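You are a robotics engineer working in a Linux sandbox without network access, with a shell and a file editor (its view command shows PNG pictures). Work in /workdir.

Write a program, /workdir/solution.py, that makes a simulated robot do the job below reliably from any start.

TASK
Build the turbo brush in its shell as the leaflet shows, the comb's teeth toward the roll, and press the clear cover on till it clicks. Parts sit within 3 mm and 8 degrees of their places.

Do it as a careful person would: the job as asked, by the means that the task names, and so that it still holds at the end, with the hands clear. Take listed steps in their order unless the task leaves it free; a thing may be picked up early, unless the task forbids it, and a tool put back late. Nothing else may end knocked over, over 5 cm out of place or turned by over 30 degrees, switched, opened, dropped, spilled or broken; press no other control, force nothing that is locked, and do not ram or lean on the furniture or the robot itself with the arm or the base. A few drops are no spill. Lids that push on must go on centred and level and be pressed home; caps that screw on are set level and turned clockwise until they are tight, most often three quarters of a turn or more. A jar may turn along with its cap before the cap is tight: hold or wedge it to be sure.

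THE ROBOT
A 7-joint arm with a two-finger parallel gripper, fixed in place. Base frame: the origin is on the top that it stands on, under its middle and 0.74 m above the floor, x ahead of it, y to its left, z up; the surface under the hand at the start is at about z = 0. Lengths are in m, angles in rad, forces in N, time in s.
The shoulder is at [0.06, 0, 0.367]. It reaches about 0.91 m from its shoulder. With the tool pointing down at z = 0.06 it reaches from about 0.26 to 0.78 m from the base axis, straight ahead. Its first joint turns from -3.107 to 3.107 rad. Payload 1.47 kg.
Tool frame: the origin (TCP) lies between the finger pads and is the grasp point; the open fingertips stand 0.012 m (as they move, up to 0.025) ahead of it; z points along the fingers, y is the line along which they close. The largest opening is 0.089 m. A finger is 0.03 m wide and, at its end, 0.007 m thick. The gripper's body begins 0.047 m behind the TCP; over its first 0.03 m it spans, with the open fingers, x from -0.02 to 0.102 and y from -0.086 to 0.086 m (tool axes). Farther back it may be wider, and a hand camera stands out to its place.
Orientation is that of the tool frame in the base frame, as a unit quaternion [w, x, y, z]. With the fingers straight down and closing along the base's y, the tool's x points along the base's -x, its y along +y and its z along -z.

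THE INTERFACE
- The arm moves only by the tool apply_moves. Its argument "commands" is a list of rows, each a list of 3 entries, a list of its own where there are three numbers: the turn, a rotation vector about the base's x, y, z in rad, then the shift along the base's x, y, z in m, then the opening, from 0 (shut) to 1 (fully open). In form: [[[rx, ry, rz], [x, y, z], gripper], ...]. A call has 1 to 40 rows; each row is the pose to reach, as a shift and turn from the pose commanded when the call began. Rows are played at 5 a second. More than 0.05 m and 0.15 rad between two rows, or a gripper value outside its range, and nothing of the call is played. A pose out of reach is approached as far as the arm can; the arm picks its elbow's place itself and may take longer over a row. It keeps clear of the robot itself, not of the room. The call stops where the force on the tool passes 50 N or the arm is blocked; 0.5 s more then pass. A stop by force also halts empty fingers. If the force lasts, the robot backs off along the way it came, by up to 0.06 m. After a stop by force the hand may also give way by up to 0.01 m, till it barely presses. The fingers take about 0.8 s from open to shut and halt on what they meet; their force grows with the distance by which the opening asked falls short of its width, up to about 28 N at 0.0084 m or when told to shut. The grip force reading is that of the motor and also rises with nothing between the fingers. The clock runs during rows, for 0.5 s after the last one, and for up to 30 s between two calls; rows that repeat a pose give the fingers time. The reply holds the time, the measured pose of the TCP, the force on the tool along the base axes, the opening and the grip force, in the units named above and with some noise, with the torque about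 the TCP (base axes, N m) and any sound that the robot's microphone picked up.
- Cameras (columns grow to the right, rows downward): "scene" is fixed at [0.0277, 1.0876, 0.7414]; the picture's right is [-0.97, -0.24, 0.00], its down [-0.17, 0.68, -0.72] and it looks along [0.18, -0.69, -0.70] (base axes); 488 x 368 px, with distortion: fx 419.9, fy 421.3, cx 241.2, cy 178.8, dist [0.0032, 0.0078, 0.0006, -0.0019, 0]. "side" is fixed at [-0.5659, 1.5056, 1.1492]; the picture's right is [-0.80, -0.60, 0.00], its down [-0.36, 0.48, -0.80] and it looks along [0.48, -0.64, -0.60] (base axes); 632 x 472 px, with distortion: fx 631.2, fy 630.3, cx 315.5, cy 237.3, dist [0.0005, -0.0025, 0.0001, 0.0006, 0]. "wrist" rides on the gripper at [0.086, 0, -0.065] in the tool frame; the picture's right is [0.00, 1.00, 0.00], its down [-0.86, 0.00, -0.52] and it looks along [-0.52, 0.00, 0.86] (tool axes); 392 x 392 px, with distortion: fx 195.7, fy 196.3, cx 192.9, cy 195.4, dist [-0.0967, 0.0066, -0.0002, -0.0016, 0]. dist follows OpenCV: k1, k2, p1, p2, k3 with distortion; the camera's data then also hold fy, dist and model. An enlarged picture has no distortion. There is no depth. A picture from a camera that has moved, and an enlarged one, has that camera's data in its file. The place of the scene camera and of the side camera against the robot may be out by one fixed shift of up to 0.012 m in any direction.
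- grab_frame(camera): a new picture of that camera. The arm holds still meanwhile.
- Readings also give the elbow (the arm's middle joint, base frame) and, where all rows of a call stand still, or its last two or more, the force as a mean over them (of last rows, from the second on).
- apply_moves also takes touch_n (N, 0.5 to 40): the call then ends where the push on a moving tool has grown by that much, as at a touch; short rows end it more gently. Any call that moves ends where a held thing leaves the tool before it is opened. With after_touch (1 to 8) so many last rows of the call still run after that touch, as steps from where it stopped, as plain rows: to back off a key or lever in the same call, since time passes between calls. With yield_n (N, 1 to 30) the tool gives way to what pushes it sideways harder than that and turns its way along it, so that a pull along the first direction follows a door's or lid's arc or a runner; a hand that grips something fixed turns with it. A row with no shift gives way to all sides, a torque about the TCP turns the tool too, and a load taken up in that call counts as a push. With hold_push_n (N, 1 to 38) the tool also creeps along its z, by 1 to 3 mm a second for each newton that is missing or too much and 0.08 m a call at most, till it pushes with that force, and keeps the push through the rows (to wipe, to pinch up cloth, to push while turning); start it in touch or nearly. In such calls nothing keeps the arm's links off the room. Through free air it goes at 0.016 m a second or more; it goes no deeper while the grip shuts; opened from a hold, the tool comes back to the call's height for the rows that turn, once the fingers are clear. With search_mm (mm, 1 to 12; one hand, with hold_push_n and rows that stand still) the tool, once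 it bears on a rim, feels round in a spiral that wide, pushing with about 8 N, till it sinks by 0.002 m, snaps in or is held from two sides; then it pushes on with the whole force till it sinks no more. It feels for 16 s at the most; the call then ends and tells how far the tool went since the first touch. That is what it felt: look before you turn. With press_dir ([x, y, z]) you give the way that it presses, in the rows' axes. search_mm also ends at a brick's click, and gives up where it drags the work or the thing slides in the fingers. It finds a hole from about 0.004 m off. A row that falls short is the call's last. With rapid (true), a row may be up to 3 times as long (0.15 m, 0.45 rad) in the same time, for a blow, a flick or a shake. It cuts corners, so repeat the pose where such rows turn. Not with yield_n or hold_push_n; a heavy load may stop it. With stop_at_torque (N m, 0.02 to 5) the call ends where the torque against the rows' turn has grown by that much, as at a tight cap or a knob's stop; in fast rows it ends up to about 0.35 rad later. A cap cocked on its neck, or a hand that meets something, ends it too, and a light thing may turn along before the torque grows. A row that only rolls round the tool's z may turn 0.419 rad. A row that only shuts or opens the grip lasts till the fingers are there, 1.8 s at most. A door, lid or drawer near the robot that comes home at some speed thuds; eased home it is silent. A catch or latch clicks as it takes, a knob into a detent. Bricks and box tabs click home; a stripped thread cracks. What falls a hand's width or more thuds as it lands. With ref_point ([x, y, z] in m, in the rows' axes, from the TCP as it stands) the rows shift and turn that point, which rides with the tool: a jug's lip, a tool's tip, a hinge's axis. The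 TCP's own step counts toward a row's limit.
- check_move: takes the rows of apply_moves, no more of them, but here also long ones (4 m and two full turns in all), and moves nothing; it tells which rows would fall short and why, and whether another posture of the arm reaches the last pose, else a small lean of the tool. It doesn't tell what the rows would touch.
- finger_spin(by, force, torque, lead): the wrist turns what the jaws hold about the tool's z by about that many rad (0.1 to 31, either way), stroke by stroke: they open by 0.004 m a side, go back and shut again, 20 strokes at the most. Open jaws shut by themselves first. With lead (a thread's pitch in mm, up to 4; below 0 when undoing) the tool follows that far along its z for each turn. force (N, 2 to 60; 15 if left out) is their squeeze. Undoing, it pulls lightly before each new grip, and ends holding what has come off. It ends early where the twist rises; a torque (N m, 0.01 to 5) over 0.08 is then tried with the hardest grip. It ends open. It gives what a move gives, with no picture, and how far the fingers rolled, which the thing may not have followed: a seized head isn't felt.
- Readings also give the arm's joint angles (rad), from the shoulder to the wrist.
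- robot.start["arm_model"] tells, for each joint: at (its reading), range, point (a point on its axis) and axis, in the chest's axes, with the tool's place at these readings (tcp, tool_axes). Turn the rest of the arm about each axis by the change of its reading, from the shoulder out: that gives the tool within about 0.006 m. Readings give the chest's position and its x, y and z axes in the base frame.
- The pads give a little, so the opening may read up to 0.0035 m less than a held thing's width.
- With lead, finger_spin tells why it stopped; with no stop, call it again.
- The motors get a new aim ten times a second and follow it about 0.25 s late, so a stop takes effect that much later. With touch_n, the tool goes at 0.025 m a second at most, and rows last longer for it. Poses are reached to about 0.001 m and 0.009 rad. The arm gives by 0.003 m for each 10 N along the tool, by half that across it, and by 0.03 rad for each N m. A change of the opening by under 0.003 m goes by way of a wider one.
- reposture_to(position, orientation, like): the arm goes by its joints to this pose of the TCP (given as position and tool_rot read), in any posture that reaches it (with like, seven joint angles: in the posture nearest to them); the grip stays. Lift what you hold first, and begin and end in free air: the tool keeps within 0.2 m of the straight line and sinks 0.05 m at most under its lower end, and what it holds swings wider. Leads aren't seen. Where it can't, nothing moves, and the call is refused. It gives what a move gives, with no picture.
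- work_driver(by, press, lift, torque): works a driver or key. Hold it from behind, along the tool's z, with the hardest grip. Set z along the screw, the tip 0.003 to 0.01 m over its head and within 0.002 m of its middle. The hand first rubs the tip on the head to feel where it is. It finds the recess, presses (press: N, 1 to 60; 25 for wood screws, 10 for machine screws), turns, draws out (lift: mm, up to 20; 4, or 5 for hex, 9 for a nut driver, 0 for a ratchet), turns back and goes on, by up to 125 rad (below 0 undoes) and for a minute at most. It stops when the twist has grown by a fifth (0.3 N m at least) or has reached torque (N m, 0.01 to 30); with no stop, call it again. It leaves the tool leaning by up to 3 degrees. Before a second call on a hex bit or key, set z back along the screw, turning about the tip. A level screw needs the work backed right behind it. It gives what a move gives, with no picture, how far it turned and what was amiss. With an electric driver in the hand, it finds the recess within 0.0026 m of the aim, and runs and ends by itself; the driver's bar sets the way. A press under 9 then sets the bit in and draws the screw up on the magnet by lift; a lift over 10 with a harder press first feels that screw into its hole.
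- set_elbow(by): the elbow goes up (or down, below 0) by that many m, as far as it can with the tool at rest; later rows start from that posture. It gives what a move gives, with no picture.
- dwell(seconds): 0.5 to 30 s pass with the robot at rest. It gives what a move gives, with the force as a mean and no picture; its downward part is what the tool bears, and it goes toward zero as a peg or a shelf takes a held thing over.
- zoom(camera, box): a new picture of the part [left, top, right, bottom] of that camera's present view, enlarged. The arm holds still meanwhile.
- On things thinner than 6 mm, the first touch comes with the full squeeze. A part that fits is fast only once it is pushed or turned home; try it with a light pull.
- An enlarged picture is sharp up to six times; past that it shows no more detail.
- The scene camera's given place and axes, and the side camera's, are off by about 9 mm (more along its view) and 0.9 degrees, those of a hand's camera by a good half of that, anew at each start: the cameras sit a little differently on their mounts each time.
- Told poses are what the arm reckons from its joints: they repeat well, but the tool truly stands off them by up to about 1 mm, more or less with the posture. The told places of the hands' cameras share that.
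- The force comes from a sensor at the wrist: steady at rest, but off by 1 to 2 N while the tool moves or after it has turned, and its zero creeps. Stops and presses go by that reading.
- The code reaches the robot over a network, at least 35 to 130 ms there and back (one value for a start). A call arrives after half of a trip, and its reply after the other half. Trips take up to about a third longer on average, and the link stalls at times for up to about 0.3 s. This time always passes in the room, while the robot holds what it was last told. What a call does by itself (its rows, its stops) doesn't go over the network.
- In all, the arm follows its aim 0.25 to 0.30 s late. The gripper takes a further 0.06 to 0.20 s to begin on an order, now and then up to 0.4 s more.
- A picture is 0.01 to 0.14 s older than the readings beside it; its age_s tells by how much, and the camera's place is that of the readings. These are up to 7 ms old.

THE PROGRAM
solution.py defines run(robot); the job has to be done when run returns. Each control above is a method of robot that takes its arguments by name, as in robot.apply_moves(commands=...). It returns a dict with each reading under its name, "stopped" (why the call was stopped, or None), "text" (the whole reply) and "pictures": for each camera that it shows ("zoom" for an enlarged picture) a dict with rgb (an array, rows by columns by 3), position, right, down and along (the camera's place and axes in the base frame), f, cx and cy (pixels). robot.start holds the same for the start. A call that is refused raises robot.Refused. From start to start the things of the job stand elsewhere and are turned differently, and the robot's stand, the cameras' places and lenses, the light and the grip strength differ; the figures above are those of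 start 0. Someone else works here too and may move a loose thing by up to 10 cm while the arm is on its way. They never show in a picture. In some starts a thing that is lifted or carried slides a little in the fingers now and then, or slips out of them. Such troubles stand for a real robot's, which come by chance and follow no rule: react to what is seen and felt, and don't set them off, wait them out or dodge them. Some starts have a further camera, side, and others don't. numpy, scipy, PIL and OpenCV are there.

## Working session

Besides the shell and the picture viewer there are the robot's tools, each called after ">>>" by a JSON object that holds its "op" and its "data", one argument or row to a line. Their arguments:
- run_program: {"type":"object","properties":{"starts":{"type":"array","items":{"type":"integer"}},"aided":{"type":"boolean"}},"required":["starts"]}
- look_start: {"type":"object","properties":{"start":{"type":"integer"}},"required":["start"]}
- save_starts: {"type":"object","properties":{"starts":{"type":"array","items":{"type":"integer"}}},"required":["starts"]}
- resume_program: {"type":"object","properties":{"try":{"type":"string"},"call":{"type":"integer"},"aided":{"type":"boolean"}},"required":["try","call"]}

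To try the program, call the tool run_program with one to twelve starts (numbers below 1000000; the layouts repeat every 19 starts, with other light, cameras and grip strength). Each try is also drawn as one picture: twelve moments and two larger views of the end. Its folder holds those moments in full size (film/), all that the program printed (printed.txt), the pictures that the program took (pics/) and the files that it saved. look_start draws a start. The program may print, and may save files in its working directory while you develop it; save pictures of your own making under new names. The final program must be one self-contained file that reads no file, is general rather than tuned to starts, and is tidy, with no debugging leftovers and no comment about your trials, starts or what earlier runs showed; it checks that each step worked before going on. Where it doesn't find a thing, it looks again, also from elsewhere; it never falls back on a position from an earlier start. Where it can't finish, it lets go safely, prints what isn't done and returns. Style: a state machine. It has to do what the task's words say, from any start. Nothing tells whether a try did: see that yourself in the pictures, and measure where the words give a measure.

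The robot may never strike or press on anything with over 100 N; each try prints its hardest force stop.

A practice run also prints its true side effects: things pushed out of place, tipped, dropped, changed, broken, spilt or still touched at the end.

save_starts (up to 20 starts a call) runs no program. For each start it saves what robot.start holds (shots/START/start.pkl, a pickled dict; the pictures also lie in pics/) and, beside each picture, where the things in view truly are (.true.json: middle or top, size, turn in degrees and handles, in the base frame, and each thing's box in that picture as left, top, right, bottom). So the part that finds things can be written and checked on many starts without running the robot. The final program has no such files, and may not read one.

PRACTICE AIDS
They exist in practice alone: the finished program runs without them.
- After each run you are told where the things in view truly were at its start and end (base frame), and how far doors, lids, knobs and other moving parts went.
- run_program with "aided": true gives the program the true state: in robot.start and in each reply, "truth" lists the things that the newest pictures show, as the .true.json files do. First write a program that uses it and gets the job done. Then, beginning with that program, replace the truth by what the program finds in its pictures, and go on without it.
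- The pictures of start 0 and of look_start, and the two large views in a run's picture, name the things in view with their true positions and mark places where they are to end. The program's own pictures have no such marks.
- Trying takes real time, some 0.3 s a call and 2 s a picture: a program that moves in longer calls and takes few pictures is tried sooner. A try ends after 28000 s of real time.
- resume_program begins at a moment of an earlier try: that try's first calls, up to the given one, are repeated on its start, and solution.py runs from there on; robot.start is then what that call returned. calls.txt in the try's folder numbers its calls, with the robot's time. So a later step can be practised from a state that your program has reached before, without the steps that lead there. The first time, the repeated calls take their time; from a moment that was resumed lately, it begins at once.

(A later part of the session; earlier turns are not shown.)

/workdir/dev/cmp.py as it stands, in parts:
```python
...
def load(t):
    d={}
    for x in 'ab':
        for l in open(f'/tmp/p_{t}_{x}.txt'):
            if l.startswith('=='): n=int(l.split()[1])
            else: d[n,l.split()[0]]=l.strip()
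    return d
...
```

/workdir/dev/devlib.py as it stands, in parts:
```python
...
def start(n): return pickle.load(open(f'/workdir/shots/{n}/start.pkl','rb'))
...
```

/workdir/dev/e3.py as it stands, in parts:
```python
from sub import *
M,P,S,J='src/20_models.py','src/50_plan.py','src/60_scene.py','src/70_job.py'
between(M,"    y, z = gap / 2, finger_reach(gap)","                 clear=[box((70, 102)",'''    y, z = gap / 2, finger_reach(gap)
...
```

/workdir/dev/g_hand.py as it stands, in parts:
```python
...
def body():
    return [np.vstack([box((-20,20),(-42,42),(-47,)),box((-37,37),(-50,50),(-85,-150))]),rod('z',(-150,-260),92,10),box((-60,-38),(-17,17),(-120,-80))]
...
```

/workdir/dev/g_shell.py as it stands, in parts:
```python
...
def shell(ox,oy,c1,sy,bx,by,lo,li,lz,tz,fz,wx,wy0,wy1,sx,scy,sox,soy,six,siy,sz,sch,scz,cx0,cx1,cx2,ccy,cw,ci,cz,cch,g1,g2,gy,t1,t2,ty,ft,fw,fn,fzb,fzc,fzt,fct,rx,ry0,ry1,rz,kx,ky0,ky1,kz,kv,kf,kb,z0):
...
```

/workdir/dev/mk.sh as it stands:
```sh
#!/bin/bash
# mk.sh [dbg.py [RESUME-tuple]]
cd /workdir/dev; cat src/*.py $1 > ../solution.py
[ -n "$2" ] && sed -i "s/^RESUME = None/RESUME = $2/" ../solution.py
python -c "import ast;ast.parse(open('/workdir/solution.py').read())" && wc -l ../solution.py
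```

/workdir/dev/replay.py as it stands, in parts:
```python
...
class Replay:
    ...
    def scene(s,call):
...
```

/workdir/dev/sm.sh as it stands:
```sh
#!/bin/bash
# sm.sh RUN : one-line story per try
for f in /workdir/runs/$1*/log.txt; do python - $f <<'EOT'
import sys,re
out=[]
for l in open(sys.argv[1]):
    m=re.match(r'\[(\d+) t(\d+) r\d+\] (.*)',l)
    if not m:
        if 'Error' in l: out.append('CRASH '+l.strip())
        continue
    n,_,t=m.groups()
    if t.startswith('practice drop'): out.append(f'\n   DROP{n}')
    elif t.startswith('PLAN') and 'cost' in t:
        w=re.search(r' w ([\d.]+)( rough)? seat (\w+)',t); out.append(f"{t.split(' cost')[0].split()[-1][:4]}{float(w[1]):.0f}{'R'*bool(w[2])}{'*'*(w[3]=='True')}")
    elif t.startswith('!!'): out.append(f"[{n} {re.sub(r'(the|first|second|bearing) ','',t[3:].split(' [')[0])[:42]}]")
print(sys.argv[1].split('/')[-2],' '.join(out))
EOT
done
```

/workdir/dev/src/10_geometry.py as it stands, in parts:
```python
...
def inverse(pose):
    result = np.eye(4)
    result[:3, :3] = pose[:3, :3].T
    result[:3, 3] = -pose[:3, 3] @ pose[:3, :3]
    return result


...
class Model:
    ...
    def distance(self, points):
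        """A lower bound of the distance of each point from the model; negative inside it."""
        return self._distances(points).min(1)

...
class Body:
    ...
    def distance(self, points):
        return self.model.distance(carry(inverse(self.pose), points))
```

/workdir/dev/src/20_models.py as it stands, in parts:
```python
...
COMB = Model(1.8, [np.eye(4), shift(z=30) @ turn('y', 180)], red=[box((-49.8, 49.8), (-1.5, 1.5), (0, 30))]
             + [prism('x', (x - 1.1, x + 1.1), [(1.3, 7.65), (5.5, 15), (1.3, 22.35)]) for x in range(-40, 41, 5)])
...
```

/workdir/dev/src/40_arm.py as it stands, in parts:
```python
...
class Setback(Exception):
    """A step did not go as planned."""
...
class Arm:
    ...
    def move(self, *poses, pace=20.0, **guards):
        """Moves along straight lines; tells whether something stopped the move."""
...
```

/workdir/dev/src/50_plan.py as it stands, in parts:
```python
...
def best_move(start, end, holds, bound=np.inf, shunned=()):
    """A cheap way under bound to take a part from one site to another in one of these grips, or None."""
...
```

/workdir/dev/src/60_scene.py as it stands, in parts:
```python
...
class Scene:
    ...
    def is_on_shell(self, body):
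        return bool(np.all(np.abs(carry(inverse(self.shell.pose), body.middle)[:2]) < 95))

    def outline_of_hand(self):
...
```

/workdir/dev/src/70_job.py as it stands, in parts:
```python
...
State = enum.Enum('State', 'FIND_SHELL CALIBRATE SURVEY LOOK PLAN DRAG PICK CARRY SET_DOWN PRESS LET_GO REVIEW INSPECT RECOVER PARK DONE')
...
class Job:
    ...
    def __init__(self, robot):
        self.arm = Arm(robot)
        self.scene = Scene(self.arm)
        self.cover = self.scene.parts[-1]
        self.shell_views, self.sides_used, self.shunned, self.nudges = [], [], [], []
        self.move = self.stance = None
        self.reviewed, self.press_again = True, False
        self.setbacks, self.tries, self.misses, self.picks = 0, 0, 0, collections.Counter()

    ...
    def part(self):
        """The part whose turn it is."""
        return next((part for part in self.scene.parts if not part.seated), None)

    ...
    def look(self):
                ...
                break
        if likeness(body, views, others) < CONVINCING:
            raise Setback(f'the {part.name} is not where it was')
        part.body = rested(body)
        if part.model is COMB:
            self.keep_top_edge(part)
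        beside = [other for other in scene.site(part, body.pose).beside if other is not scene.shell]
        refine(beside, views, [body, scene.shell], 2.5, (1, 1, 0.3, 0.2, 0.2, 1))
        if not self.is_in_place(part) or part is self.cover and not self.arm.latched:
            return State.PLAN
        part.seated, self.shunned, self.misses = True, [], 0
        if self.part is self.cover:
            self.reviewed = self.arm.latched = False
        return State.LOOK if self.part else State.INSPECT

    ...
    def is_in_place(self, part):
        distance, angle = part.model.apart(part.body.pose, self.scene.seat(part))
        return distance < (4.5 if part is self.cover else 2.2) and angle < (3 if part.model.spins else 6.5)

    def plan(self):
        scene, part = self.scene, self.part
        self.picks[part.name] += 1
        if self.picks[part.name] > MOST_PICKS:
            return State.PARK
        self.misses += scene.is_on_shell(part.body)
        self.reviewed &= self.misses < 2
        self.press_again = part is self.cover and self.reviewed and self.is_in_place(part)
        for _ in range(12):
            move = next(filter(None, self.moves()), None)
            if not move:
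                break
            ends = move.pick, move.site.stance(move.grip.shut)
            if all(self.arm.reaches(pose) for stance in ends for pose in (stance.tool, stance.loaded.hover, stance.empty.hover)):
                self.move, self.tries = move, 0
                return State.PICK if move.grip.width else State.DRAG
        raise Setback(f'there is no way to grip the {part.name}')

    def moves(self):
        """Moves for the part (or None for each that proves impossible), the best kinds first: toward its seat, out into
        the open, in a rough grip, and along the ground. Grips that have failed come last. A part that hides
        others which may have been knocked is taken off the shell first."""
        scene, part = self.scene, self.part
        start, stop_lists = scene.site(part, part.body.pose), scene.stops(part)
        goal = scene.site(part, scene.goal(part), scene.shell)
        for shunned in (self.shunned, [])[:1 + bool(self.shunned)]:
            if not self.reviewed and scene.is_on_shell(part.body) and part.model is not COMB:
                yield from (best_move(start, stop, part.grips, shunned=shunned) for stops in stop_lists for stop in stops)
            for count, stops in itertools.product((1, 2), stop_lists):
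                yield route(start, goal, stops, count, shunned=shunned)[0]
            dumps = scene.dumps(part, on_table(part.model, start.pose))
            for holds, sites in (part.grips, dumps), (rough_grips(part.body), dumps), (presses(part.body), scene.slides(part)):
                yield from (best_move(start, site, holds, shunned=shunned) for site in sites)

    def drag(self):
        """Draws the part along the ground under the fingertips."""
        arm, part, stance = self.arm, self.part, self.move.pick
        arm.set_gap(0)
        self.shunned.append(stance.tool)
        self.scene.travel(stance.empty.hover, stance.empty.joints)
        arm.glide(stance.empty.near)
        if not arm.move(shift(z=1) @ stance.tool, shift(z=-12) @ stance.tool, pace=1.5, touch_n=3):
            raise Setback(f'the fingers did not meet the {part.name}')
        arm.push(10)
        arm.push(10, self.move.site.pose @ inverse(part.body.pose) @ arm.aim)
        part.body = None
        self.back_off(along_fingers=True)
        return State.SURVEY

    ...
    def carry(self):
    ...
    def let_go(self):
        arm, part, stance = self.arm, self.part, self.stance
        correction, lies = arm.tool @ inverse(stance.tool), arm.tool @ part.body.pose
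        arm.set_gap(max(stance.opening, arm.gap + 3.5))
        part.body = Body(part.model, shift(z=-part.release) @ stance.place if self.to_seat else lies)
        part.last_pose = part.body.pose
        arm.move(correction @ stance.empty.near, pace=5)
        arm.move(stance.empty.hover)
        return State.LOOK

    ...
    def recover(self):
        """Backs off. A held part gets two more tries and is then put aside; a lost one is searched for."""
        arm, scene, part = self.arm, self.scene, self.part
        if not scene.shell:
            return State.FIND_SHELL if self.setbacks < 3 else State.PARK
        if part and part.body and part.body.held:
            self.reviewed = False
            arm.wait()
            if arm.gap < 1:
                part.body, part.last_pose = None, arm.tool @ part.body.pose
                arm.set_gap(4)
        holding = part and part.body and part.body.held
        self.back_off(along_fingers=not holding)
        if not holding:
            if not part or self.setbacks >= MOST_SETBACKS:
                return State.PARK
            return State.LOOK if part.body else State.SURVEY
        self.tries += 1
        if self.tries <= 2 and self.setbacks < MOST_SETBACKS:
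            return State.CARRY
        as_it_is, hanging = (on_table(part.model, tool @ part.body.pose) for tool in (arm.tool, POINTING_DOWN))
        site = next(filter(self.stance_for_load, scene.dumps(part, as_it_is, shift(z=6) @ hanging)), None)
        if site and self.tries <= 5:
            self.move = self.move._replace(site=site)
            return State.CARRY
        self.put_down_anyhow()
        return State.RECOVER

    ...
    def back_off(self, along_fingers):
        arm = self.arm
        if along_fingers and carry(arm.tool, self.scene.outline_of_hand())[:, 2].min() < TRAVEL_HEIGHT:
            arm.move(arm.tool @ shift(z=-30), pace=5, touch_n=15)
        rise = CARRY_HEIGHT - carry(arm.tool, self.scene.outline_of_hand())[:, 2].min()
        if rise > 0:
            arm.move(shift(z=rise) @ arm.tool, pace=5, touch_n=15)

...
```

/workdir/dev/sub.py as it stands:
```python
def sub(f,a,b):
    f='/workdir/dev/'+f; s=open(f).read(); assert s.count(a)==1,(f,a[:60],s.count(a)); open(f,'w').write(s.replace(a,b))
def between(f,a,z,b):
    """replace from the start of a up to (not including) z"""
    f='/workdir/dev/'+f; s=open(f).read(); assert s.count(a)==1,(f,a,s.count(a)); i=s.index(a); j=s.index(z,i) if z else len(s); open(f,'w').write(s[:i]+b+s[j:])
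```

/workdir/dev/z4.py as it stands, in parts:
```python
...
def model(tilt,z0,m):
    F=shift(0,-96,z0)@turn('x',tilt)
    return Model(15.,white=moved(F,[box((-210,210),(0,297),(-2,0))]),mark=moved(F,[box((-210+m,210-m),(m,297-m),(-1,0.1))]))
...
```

View /workdir/dev/m237.png

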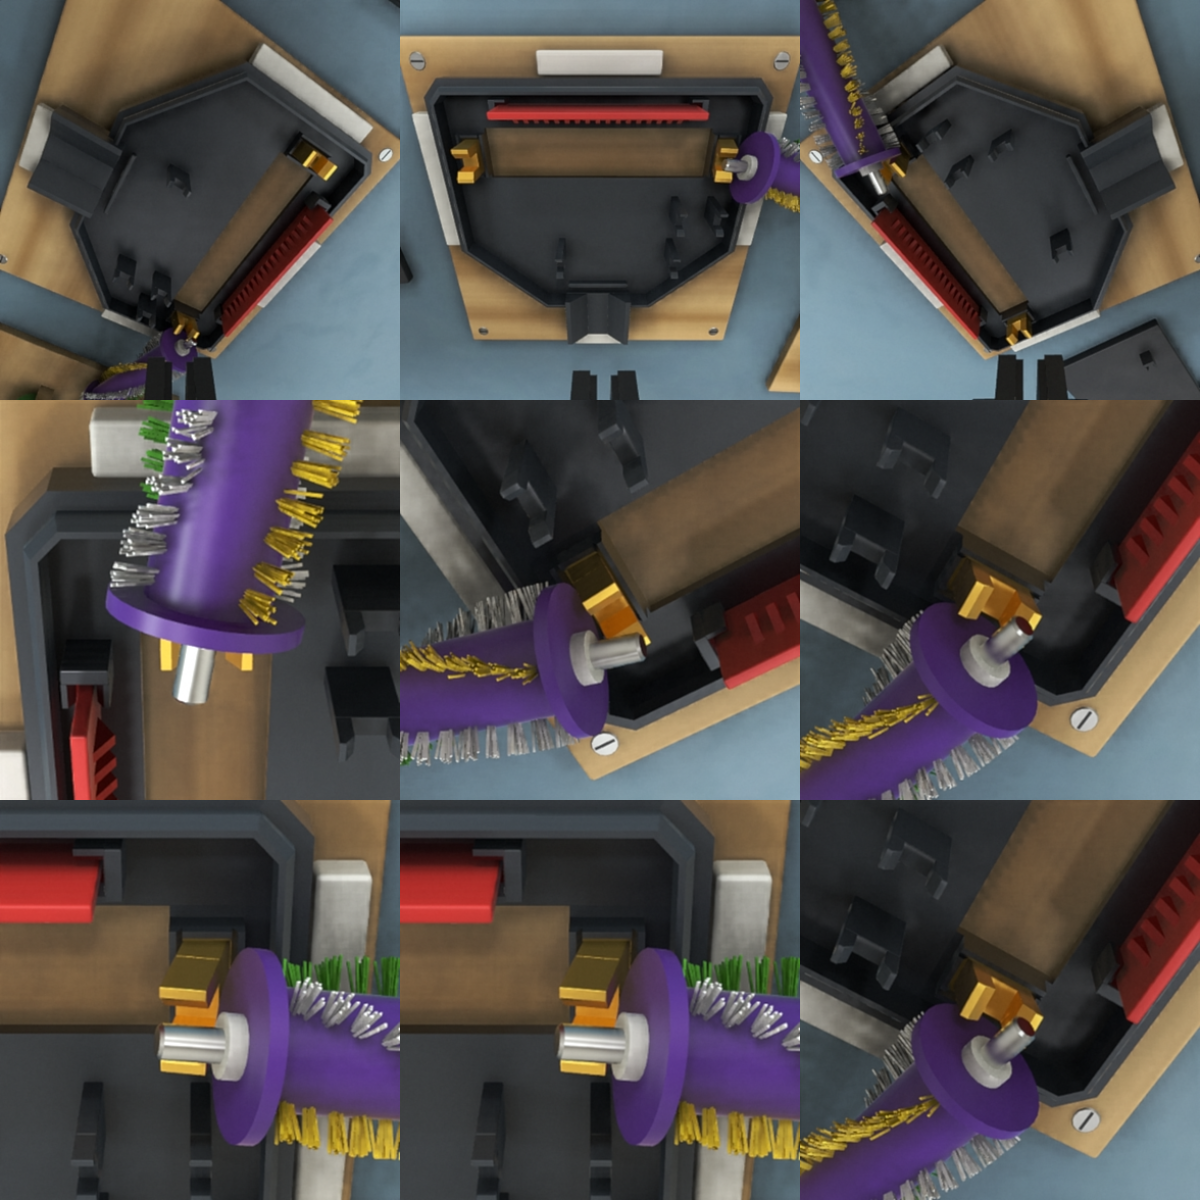

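```bash
cd /workdir/dev; cp -r src src_bak9; python - <<'EOT'
from sub import sub
sub('src/60_scene.py', """        return bool(np.all(np.abs(carry(inverse(self.shell.pose), body.middle)[:2]) < 95))
""", """        \"\"\"Whether some of the body is over the shell.\"\"\"
        return bool(np.abs(carry(inverse(self.shell.pose) @ body.pose, body.model.cloud)[:, :2]).max(1).min() < 92)

    def later_parts_near(self, part):
        \"\"\"The parts that come after this one and lie close to it, each with the room between the two.\"\"\"
        cloud, later = carry(part.body.pose, part.model.cloud), self.parts[self.parts.index(part) + 1:]
        rooms = {other: other.body.distance(cloud).min() for other in later if other.body}
        return {other: room for other, room in rooms.items() if room < 25}
""")
sub('src/70_job.py', "        self.move = self.stance = None\n", "        self.move = self.stance = self.in_the_way = None\n")
sub('src/70_job.py', """        \"\"\"The part whose turn it is.\"\"\"
        return next(""", """        \"\"\"The part whose turn it is, or one that has to be moved out of its way first.\"\"\"
        return self.in_the_way or next(""")
sub('src/70_job.py', """        if not self.is_in_place(part) or part is self.cover and not self.arm.latched:
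""", """        if self.in_the_way or not self.is_in_place(part) or part is self.cover and not self.arm.latched:
""")
sub('src/70_job.py', """        raise Setback(f'there is no way to grip the {part.name}')
""", """        rooms = scene.later_parts_near(part)
        if not rooms:
            raise Setback(f'there is no way to grip the {part.name}')
        self.in_the_way = min(rooms, key=lambda other: rooms[other] + 10 * self.picks[other.name])
        self.in_the_way.seated = False
        return State.LOOK
""")
sub('src/70_job.py', """        the open, in a rough grip, and along the ground. Grips that have failed come last. A part that hides
        others which may have been knocked is taken off the shell first.\"\"\"
""", """        the open, in a rough grip, and along the ground. Grips that have failed come last. A part that is in the
        way, or hides others which may have been knocked, is put aside first.\"\"\"
""")
sub('src/70_job.py', """            if not self.reviewed and scene.is_on_shell(part.body) and part.model is not COMB:
                yield from (best_move(start, stop, part.grips, shunned=shunned) for stops in stop_lists for stop in stops)
            for count, stops in itertools.product((1, 2), stop_lists):
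""", """            if self.in_the_way or not self.reviewed and scene.is_on_shell(part.body) and part.model is not COMB:
                yield from (best_move(start, stop, part.grips, shunned=shunned) for stops in stop_lists for stop in stops)
            for count, stops in itertools.product((1, 2), [] if self.in_the_way else stop_lists):
""")
sub('src/70_job.py', """        part.body = None
        self.back_off(along_fingers=True)
""", """        part.body = self.in_the_way = None
        self.back_off(along_fingers=True)
""")
sub('src/70_job.py', """        part.last_pose = part.body.pose
        arm.move(correction""", """        part.last_pose, self.in_the_way = part.body.pose, None
        arm.move(correction""")
sub('src/70_job.py', """        if not holding:
            if not part or""", """        if not holding:
            self.in_the_way = None
            if not part or""")
EOT
grep -n "^def fakearm" -A14 devlib.py; cat mkr.sh; grep -n "is_on_shell" src/*
```

```text
77:def fakearm(n):
78-    a=Arm(FakeRobot(n)); a.mount=MOUNT; return a
79-def survey(n):
80-    c=pickle.load(open('/workdir/dev/calib.pkl','rb'))[n]; r=surveyrun(n); o=optics(c['err']); z=zooms(r); k=len(z)//6*6; H=Body(hand_model(89),np.eye(4),True)
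81-    P=[stitch([pic(r,i) for i in z[j:j+6]]) for j in range(0,k,6)]+[pic(r,i) for i in z[k:]]
82-    V=[View(p,o,told_camera(p)@inverse(MOUNT),H) for p in P]
83-    o.table=pickle.load(open('/workdir/dev/tables.pkl','rb'))[n]
84-    return V[:k//6],V[k//6:],c['shell']
85-def tpose(n,name,k=0):
86-    t=[t for t in truth(n) if t['name']==name]
87-    if len(t)<=k: return None
88-    return shift(*np.array(t[k]['centre'])*[1e3,1e3,0])@turn('z',t[k]['yaw'])
89-def best_views(V,pts,k=4):
90-    sc=[v.sees(pts,[]).mean()+0.01*v.focal/np.mean(v.project(pts)[1]) for v in V]
91-    return [V[i] for i in np.argsort(sc)[::-1][:k]]
#!/bin/bash
# mkr.sh "FALLS dict" n_seated_to_stop
cd /workdir/dev; ./mk.sh dbg.py; cat >> ../solution.py <<EOT
FALLS.update($1)
_look0 = Job.look
def _look1(self):
    if sum(p.seated for p in self.scene.parts) >= $2: return State.DONE
    return _look0(self)
Job.look = _look1
EOT
src/60_scene.py:37:    def is_on_shell(self, body):
src/60_scene.py:180:        if first in loose and second in loose and second.body and (not first.body or self.is_on_shell(second.body)):
src/70_job.py:107:        if not self.reviewed and not scene.is_on_shell(part.body):
src/70_job.py:113:            if scene.is_on_shell(body):
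src/70_job.py:147:        self.misses += scene.is_on_shell(part.body)
src/70_job.py:173:            if self.in_the_way or not self.reviewed and scene.is_on_shell(part.body) and part.model is not COMB:
```

>>> {"op": "save_starts", "data": {
  "starts": [237]
}}

```text
shots/237: start.pkl, pics/000_scene.true.json, pics/000_wrist.true.json, pics/000_side.true.json
```

```bash
cd /workdir/dev; ./mk.sh dbg.py; cat >> ../solution.py <<'EOT'
_run0 = run
def run(robot):
    z = _pickle.load(open('/workdir/shots/237/start.pkl', 'rb'))
    for k in ('arm_model', 'chest position'): robot.start[k] = z[k]
    _run0(robot)
EOT
```

```text
2029 ../solution.py
```

>>> {"op": "resume_program", "data": {
  "try": "045_start237",
  "call": 207
}}

```text
start 237: the program ran to its end; ended at 947 s after 453 calls; force stops 0; side effects: none; picture: runs/047_start237/film.png
truly, at the start (base frame, m): red comb middle [0.716, 0.236, 0.024], turned 5.0 degrees; bearing block middle [0.376, 0.292, 0.013], turned 2.0 degrees; bearing block middle [0.421, 0.377, 0.013], turned 24.0 degrees; small brush roll middle [0.255, 0.145, 0.034], turned -3.0 degrees; green turbine middle [0.258, 0.225, 0.034], turned -3.0 degrees; orange gear middle [0.219, 0.317, 0.034], turned -3.0 degrees; hose neck middle [0.244, 0.431, 0.019], turned 50.0 degrees; clear turbo brush cover middle [0.801, 0.385, 0.029], turned -92.0 degrees; turbo brush shell middle [0.505, 0.208, 0.026], turned 0.0 degrees; axle board middle [0.26, 0.239, 0.019], turned -3.0 degrees
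truly, at the end (base frame, m): red comb middle [0.506, 0.141, 0.028], turned 0.0 degrees; bearing block middle [0.437, 0.161, 0.026], turned -180.0 degrees; bearing block middle [0.574, 0.161, 0.026], turned 0.0 degrees; small brush roll middle [0.505, 0.162, 0.028], turned 0.0 degrees; green turbine middle [0.49, 0.218, 0.036], turned 0.0 degrees; orange gear middle [0.449, 0.192, 0.036], turned 0.0 degrees; hose neck middle [0.505, 0.281, 0.035], turned -180.0 degrees; clear turbo brush cover middle [0.505, 0.194, 0.05], turned 0.0 degrees; turbo brush shell middle [0.505, 0.208, 0.026], turned 0.0 degrees; comb board middle [0.718, 0.207, 0.011], turned 5.0 degrees; axle board middle [0.26, 0.24, 0.019], turned -3.0 degrees; turbo brush leaflet middle [0.505, 0.536, 0.133], turned 0.0 degrees
1 setbacks; 453 The brush is built and its cover is on.
```

```bash
cd /workdir/dev; ./sm.sh 047; grep -v "   apply\|   repos" ../runs/047_start237/log.txt | cut -c1-190 | head -40
```

```text
047_start237 roll32 roll32* gear8* turb43* neck35* [300 CARRY: hose neck has slipped out] neck35* cove14* [453 The brush is built and its cover is on. ]
[11 t301 r276] FIND_SHELL earing block  ['sea 0.48', 'lik 0.56'] -> CALIBRATE cpu 4
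[58 t342 r362] CALIBRATE earing block shell [504.84 208.16   0.03  -0.16   0.07   0.03] err [-1.45 -2.9   8.2  -3.55 -3.13 -1.14] block [-68. -47.  13.] block [ 68. -46.  13.] comb [  1. -69
[64 t379 r386] LOOK earing block [-68.59 -46.22  13.68   0.27  11.36   0.47] off seat [ 1.3 11.4] ['drift [-0.06 -0.07  0.3 ] 0.54', 'drift [0.43 0.08 0.41] 0.51', 'loc 0.84'] -> PLAN cpu 2
[64 t379 r396] PLAN earing block   -> LOOK cpu 10
[70 t397 r410] LOOK brush roll [-130.98  -36.03   33.48   -1.05  -10.94  -10.52] off seat [131.5  15.2] ['drift [0.23 0.33 0.47] 0.45', 'drift [-0.09 -0.08  0.18] 0.43', 'loc 0.71'] -> PLAN 
[76 t397 r413] PLAN brush roll cost 0.2 w 32.0 seat False grip [ 3.07  0.   17.38] lean 1 10 to [ 110. -210.   16.]  -> PICK cpu 0
[85 t413 r427] PICK brush roll gap 32.0 ['edge 0.66', 'edge 0.66'] -> CARRY cpu 0
[89 t420 r438] CARRY brush roll  ['hand 0.68 [ 0.3  0.6 -0.4 -0.   0.  -0.1]'] -> SET_DOWN cpu 1
[92 t425 r445] SET_DOWN brush roll  ['hand 0.64 [-0.  -0.   0.  -0.  -0.1 -0. ]'] -> LET_GO cpu 0
[95 t430 r449] LET_GO brush roll   -> LOOK cpu 0
[101 t437 r458] LOOK earing block [-68.08 -46.19  12.88   0.24  -0.4    0.13] off seat [0.9 0.5] ['drift [0.36 0.04 0.01] 0.54', 'drift [-0.07 -0.    0.54] 0.49', 'loc 0.90'] -> LOOK cpu 1
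[107 t445 r467] LOOK earing block [ 67.85 -45.78  12.96   0.51   0.53 179.97] off seat [0.7 0.5] ['drift [-0.03  0.38 -0.34] 0.46', 'drift [-0.17 -0.   -0.25] 0.52', 'loc 0.85'] -> LOOK cpu 
[113 t453 r477] LOOK comb [  0.35 -68.93  12.92   0.6   -0.09  -0.12] off seat [0.3 0.6] ['drift [0.2  0.19 0.25] 0.58', 'drift [0.08 0.08 0.52] 0.56', 'loc 0.82'] -> LOOK cpu 3
[113 t453 r477] LOOK brush roll [ 110.17 -210.29   16.2     0.13   -0.14   44.9 ] off seat [198.2  44.9]  -> REVIEW cpu 0
[122 t466 r490] REVIEW brush roll [0.8 0.9]+ [0.8 0.3]+ [0.4 0.1]+ [198.2  44.9]- [262.    2.7]- [231.    3.4]- [302.2  50.3]- ['drift [ 0.02 -0.25  0.32] 0.64', 'drift [0.04 0.14 0.21] 0.66
[134 t486 r513] LOOK brush roll [ 108.97 -209.24   15.63    0.11   -0.11   45.05] off seat [196.7  45.1] ['loc 0.67', 'loc 0.69'] -> PLAN cpu 5
[140 t486 r536] PLAN brush roll cost 2.1 w 32.0 seat True grip [-0.    0.   22.15] lean 0 40 to [ -0. -46.  35.]  -> PICK cpu 11
[149 t520 r556] PICK brush roll gap 32.0 ['edge 0.67', 'edge 0.67'] -> CARRY cpu 0
[155 t532 r571] CARRY brush roll  ['hand 0.64 [-0.   0.5 -0.3 -0.  -0.2  0.1]'] -> SET_DOWN cpu 1
[162 t540 r584] SET_DOWN brush roll  ['hand 0.68 [-0.   0.2 -0.   0.  -0.  -0.1]', 'drift [-0.02  0.5  -0.11] 0.54', 'hand 0.65 [ 0.5 -0.   4.7 -0.   1.2 -0.2]'] -> SET_DOWN cpu 1
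[167 t547 r593] SET_DOWN brush roll  ['hand 0.67 [-0.4  0.   0.7 -0.  -0.3 -0. ]', 'drift [0.13 0.23 0.01] 0.56'] -> SET_DOWN cpu 0
[173 t554 r603] SET_DOWN brush roll  ['hand 0.68 [-0.1  0.   0.1  0.  -0.   0. ]', 'drift [ 0.23  0.17 -0.04] 0.55', 'hand 0.64 [ 0.2 -0.1 -0.3  0.   0.2  0.1]'] -> LET_GO cpu 1
[176 t559 r609] LET_GO brush roll   -> LOOK cpu 0
[182 t566 r617] LOOK brush roll [ -0.63 -46.09  27.84 -30.    -0.18  -0.04] off seat [0.7 0.2] ['drift [ 0.    0.17 -0.01] 0.56', 'drift [0.37 0.03 0.44] 0.52', 'loc 0.74'] -> LOOK cpu 2
[194 t585 r636] LOOK gear [-286.17  109.03   34.08    0.45   -0.29  176.93] off seat [261.7   3.1] ['loc 0.66', 'loc 0.67'] -> PLAN cpu 4
[200 t585 r640] PLAN gear cost 0.3 w 8.0 seat True grip [-0.   -0.   33.87] lean 0 0 to [-56. -16.  36.]  -> PICK cpu 0
[209 t603 r653] PICK gear gap 8.0 ['edge 0.79', 'edge 0.79'] -> CARRY cpu 0
[213 t610 r662] CARRY gear  ['hand 0.71 [-0.1  0.7 -0.1  0.1  0.   0.1]'] -> SET_DOWN cpu 0
[219 t617 r671] SET_DOWN gear  ['hand 0.71 [-0.1  0.1  0.   0.3  0.  -0.2]', 'drift [ 0.42 -0.33  0.12] 0.48', 'hand 0.76 [ 0.1  0.1 -0.1  0.2  0.  -0.2]'] -> LET_GO cpu 1
[222 t622 r675] LET_GO gear   -> LOOK cpu 0
[228 t628 r683] LOOK gear [ -56.5   -15.65   35.74   -0.36    0.   -179.99] off seat [0.4 0.2] ['drift [ 0.32 -0.34  0.37] 0.54', 'drift [ 0.01 -0.2   0.22] 0.55', 'loc 0.72'] -> LOOK cpu 2
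[240 t645 r703] LOOK turbine [-247.18   16.89   34.06    0.15   -0.3    -3.2 ] off seat [230.9   3.2] ['loc 0.61', 'loc 0.62'] -> PLAN cpu 5
[246 t645 r706] PLAN turbine cost 0.1 w 42.9 seat True grip [16.3   0.   16.67] lean 10 10 to [-16.  11.  36.]  -> PICK cpu 0
[255 t667 r724] PICK turbine gap 42.8 ['edge 0.64', 'edge 0.64'] -> CARRY cpu 0
[259 t673 r732] CARRY turbine  ['hand 0.67 [ 0.2  0.6 -0.1 -0.   0.1 -0.2]'] -> SET_DOWN cpu 0
[265 t679 r743] SET_DOWN turbine  ['hand 0.64 [ 0.   0.1  0.1  0.   0.5 -0.2]', 'drift [ 0.09 -0.17  0.24] 0.34', 'hand 0.67 [ 0.1 -0.1 -0.2 -0.  -0.4  0.2]'] -> LET_GO cpu 1
[268 t684 r748] LET_GO turbine   -> LOOK cpu 0
[274 t690 r757] LOOK turbine [-15.61  10.59  35.91  10.    -0.09  -0.12] off seat [0.9 0.2] ['drift [ 0.15 -0.19  0.33] 0.54', 'drift [ 0.23 -0.04  0.09] 0.44', 'loc 0.77'] -> LOOK cpu 2
[282 t702 r771] LOOK hose neck [-261.36  223.28   19.47   -3.53    0.84  139.97] off seat [302.1  50. ] ['loc 0.70'] -> PLAN cpu 3
[288 t702 r777] PLAN hose neck cost 1.0 w 35.0 seat True grip [-0.    0.   20.44] lean 11 0 to [-0. 73. 35.]  -> PICK cpu 2
```

```bash
cd /workdir/dev; ./mk.sh; cp ../solution.py final_v2.py; awk 'length>140{print FILENAME": "FNR": "length}' ../solution.py; tail -4 ../solution.py
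```

```text
1881 ../solution.py


def run(robot):
    Job(robot).run()
```

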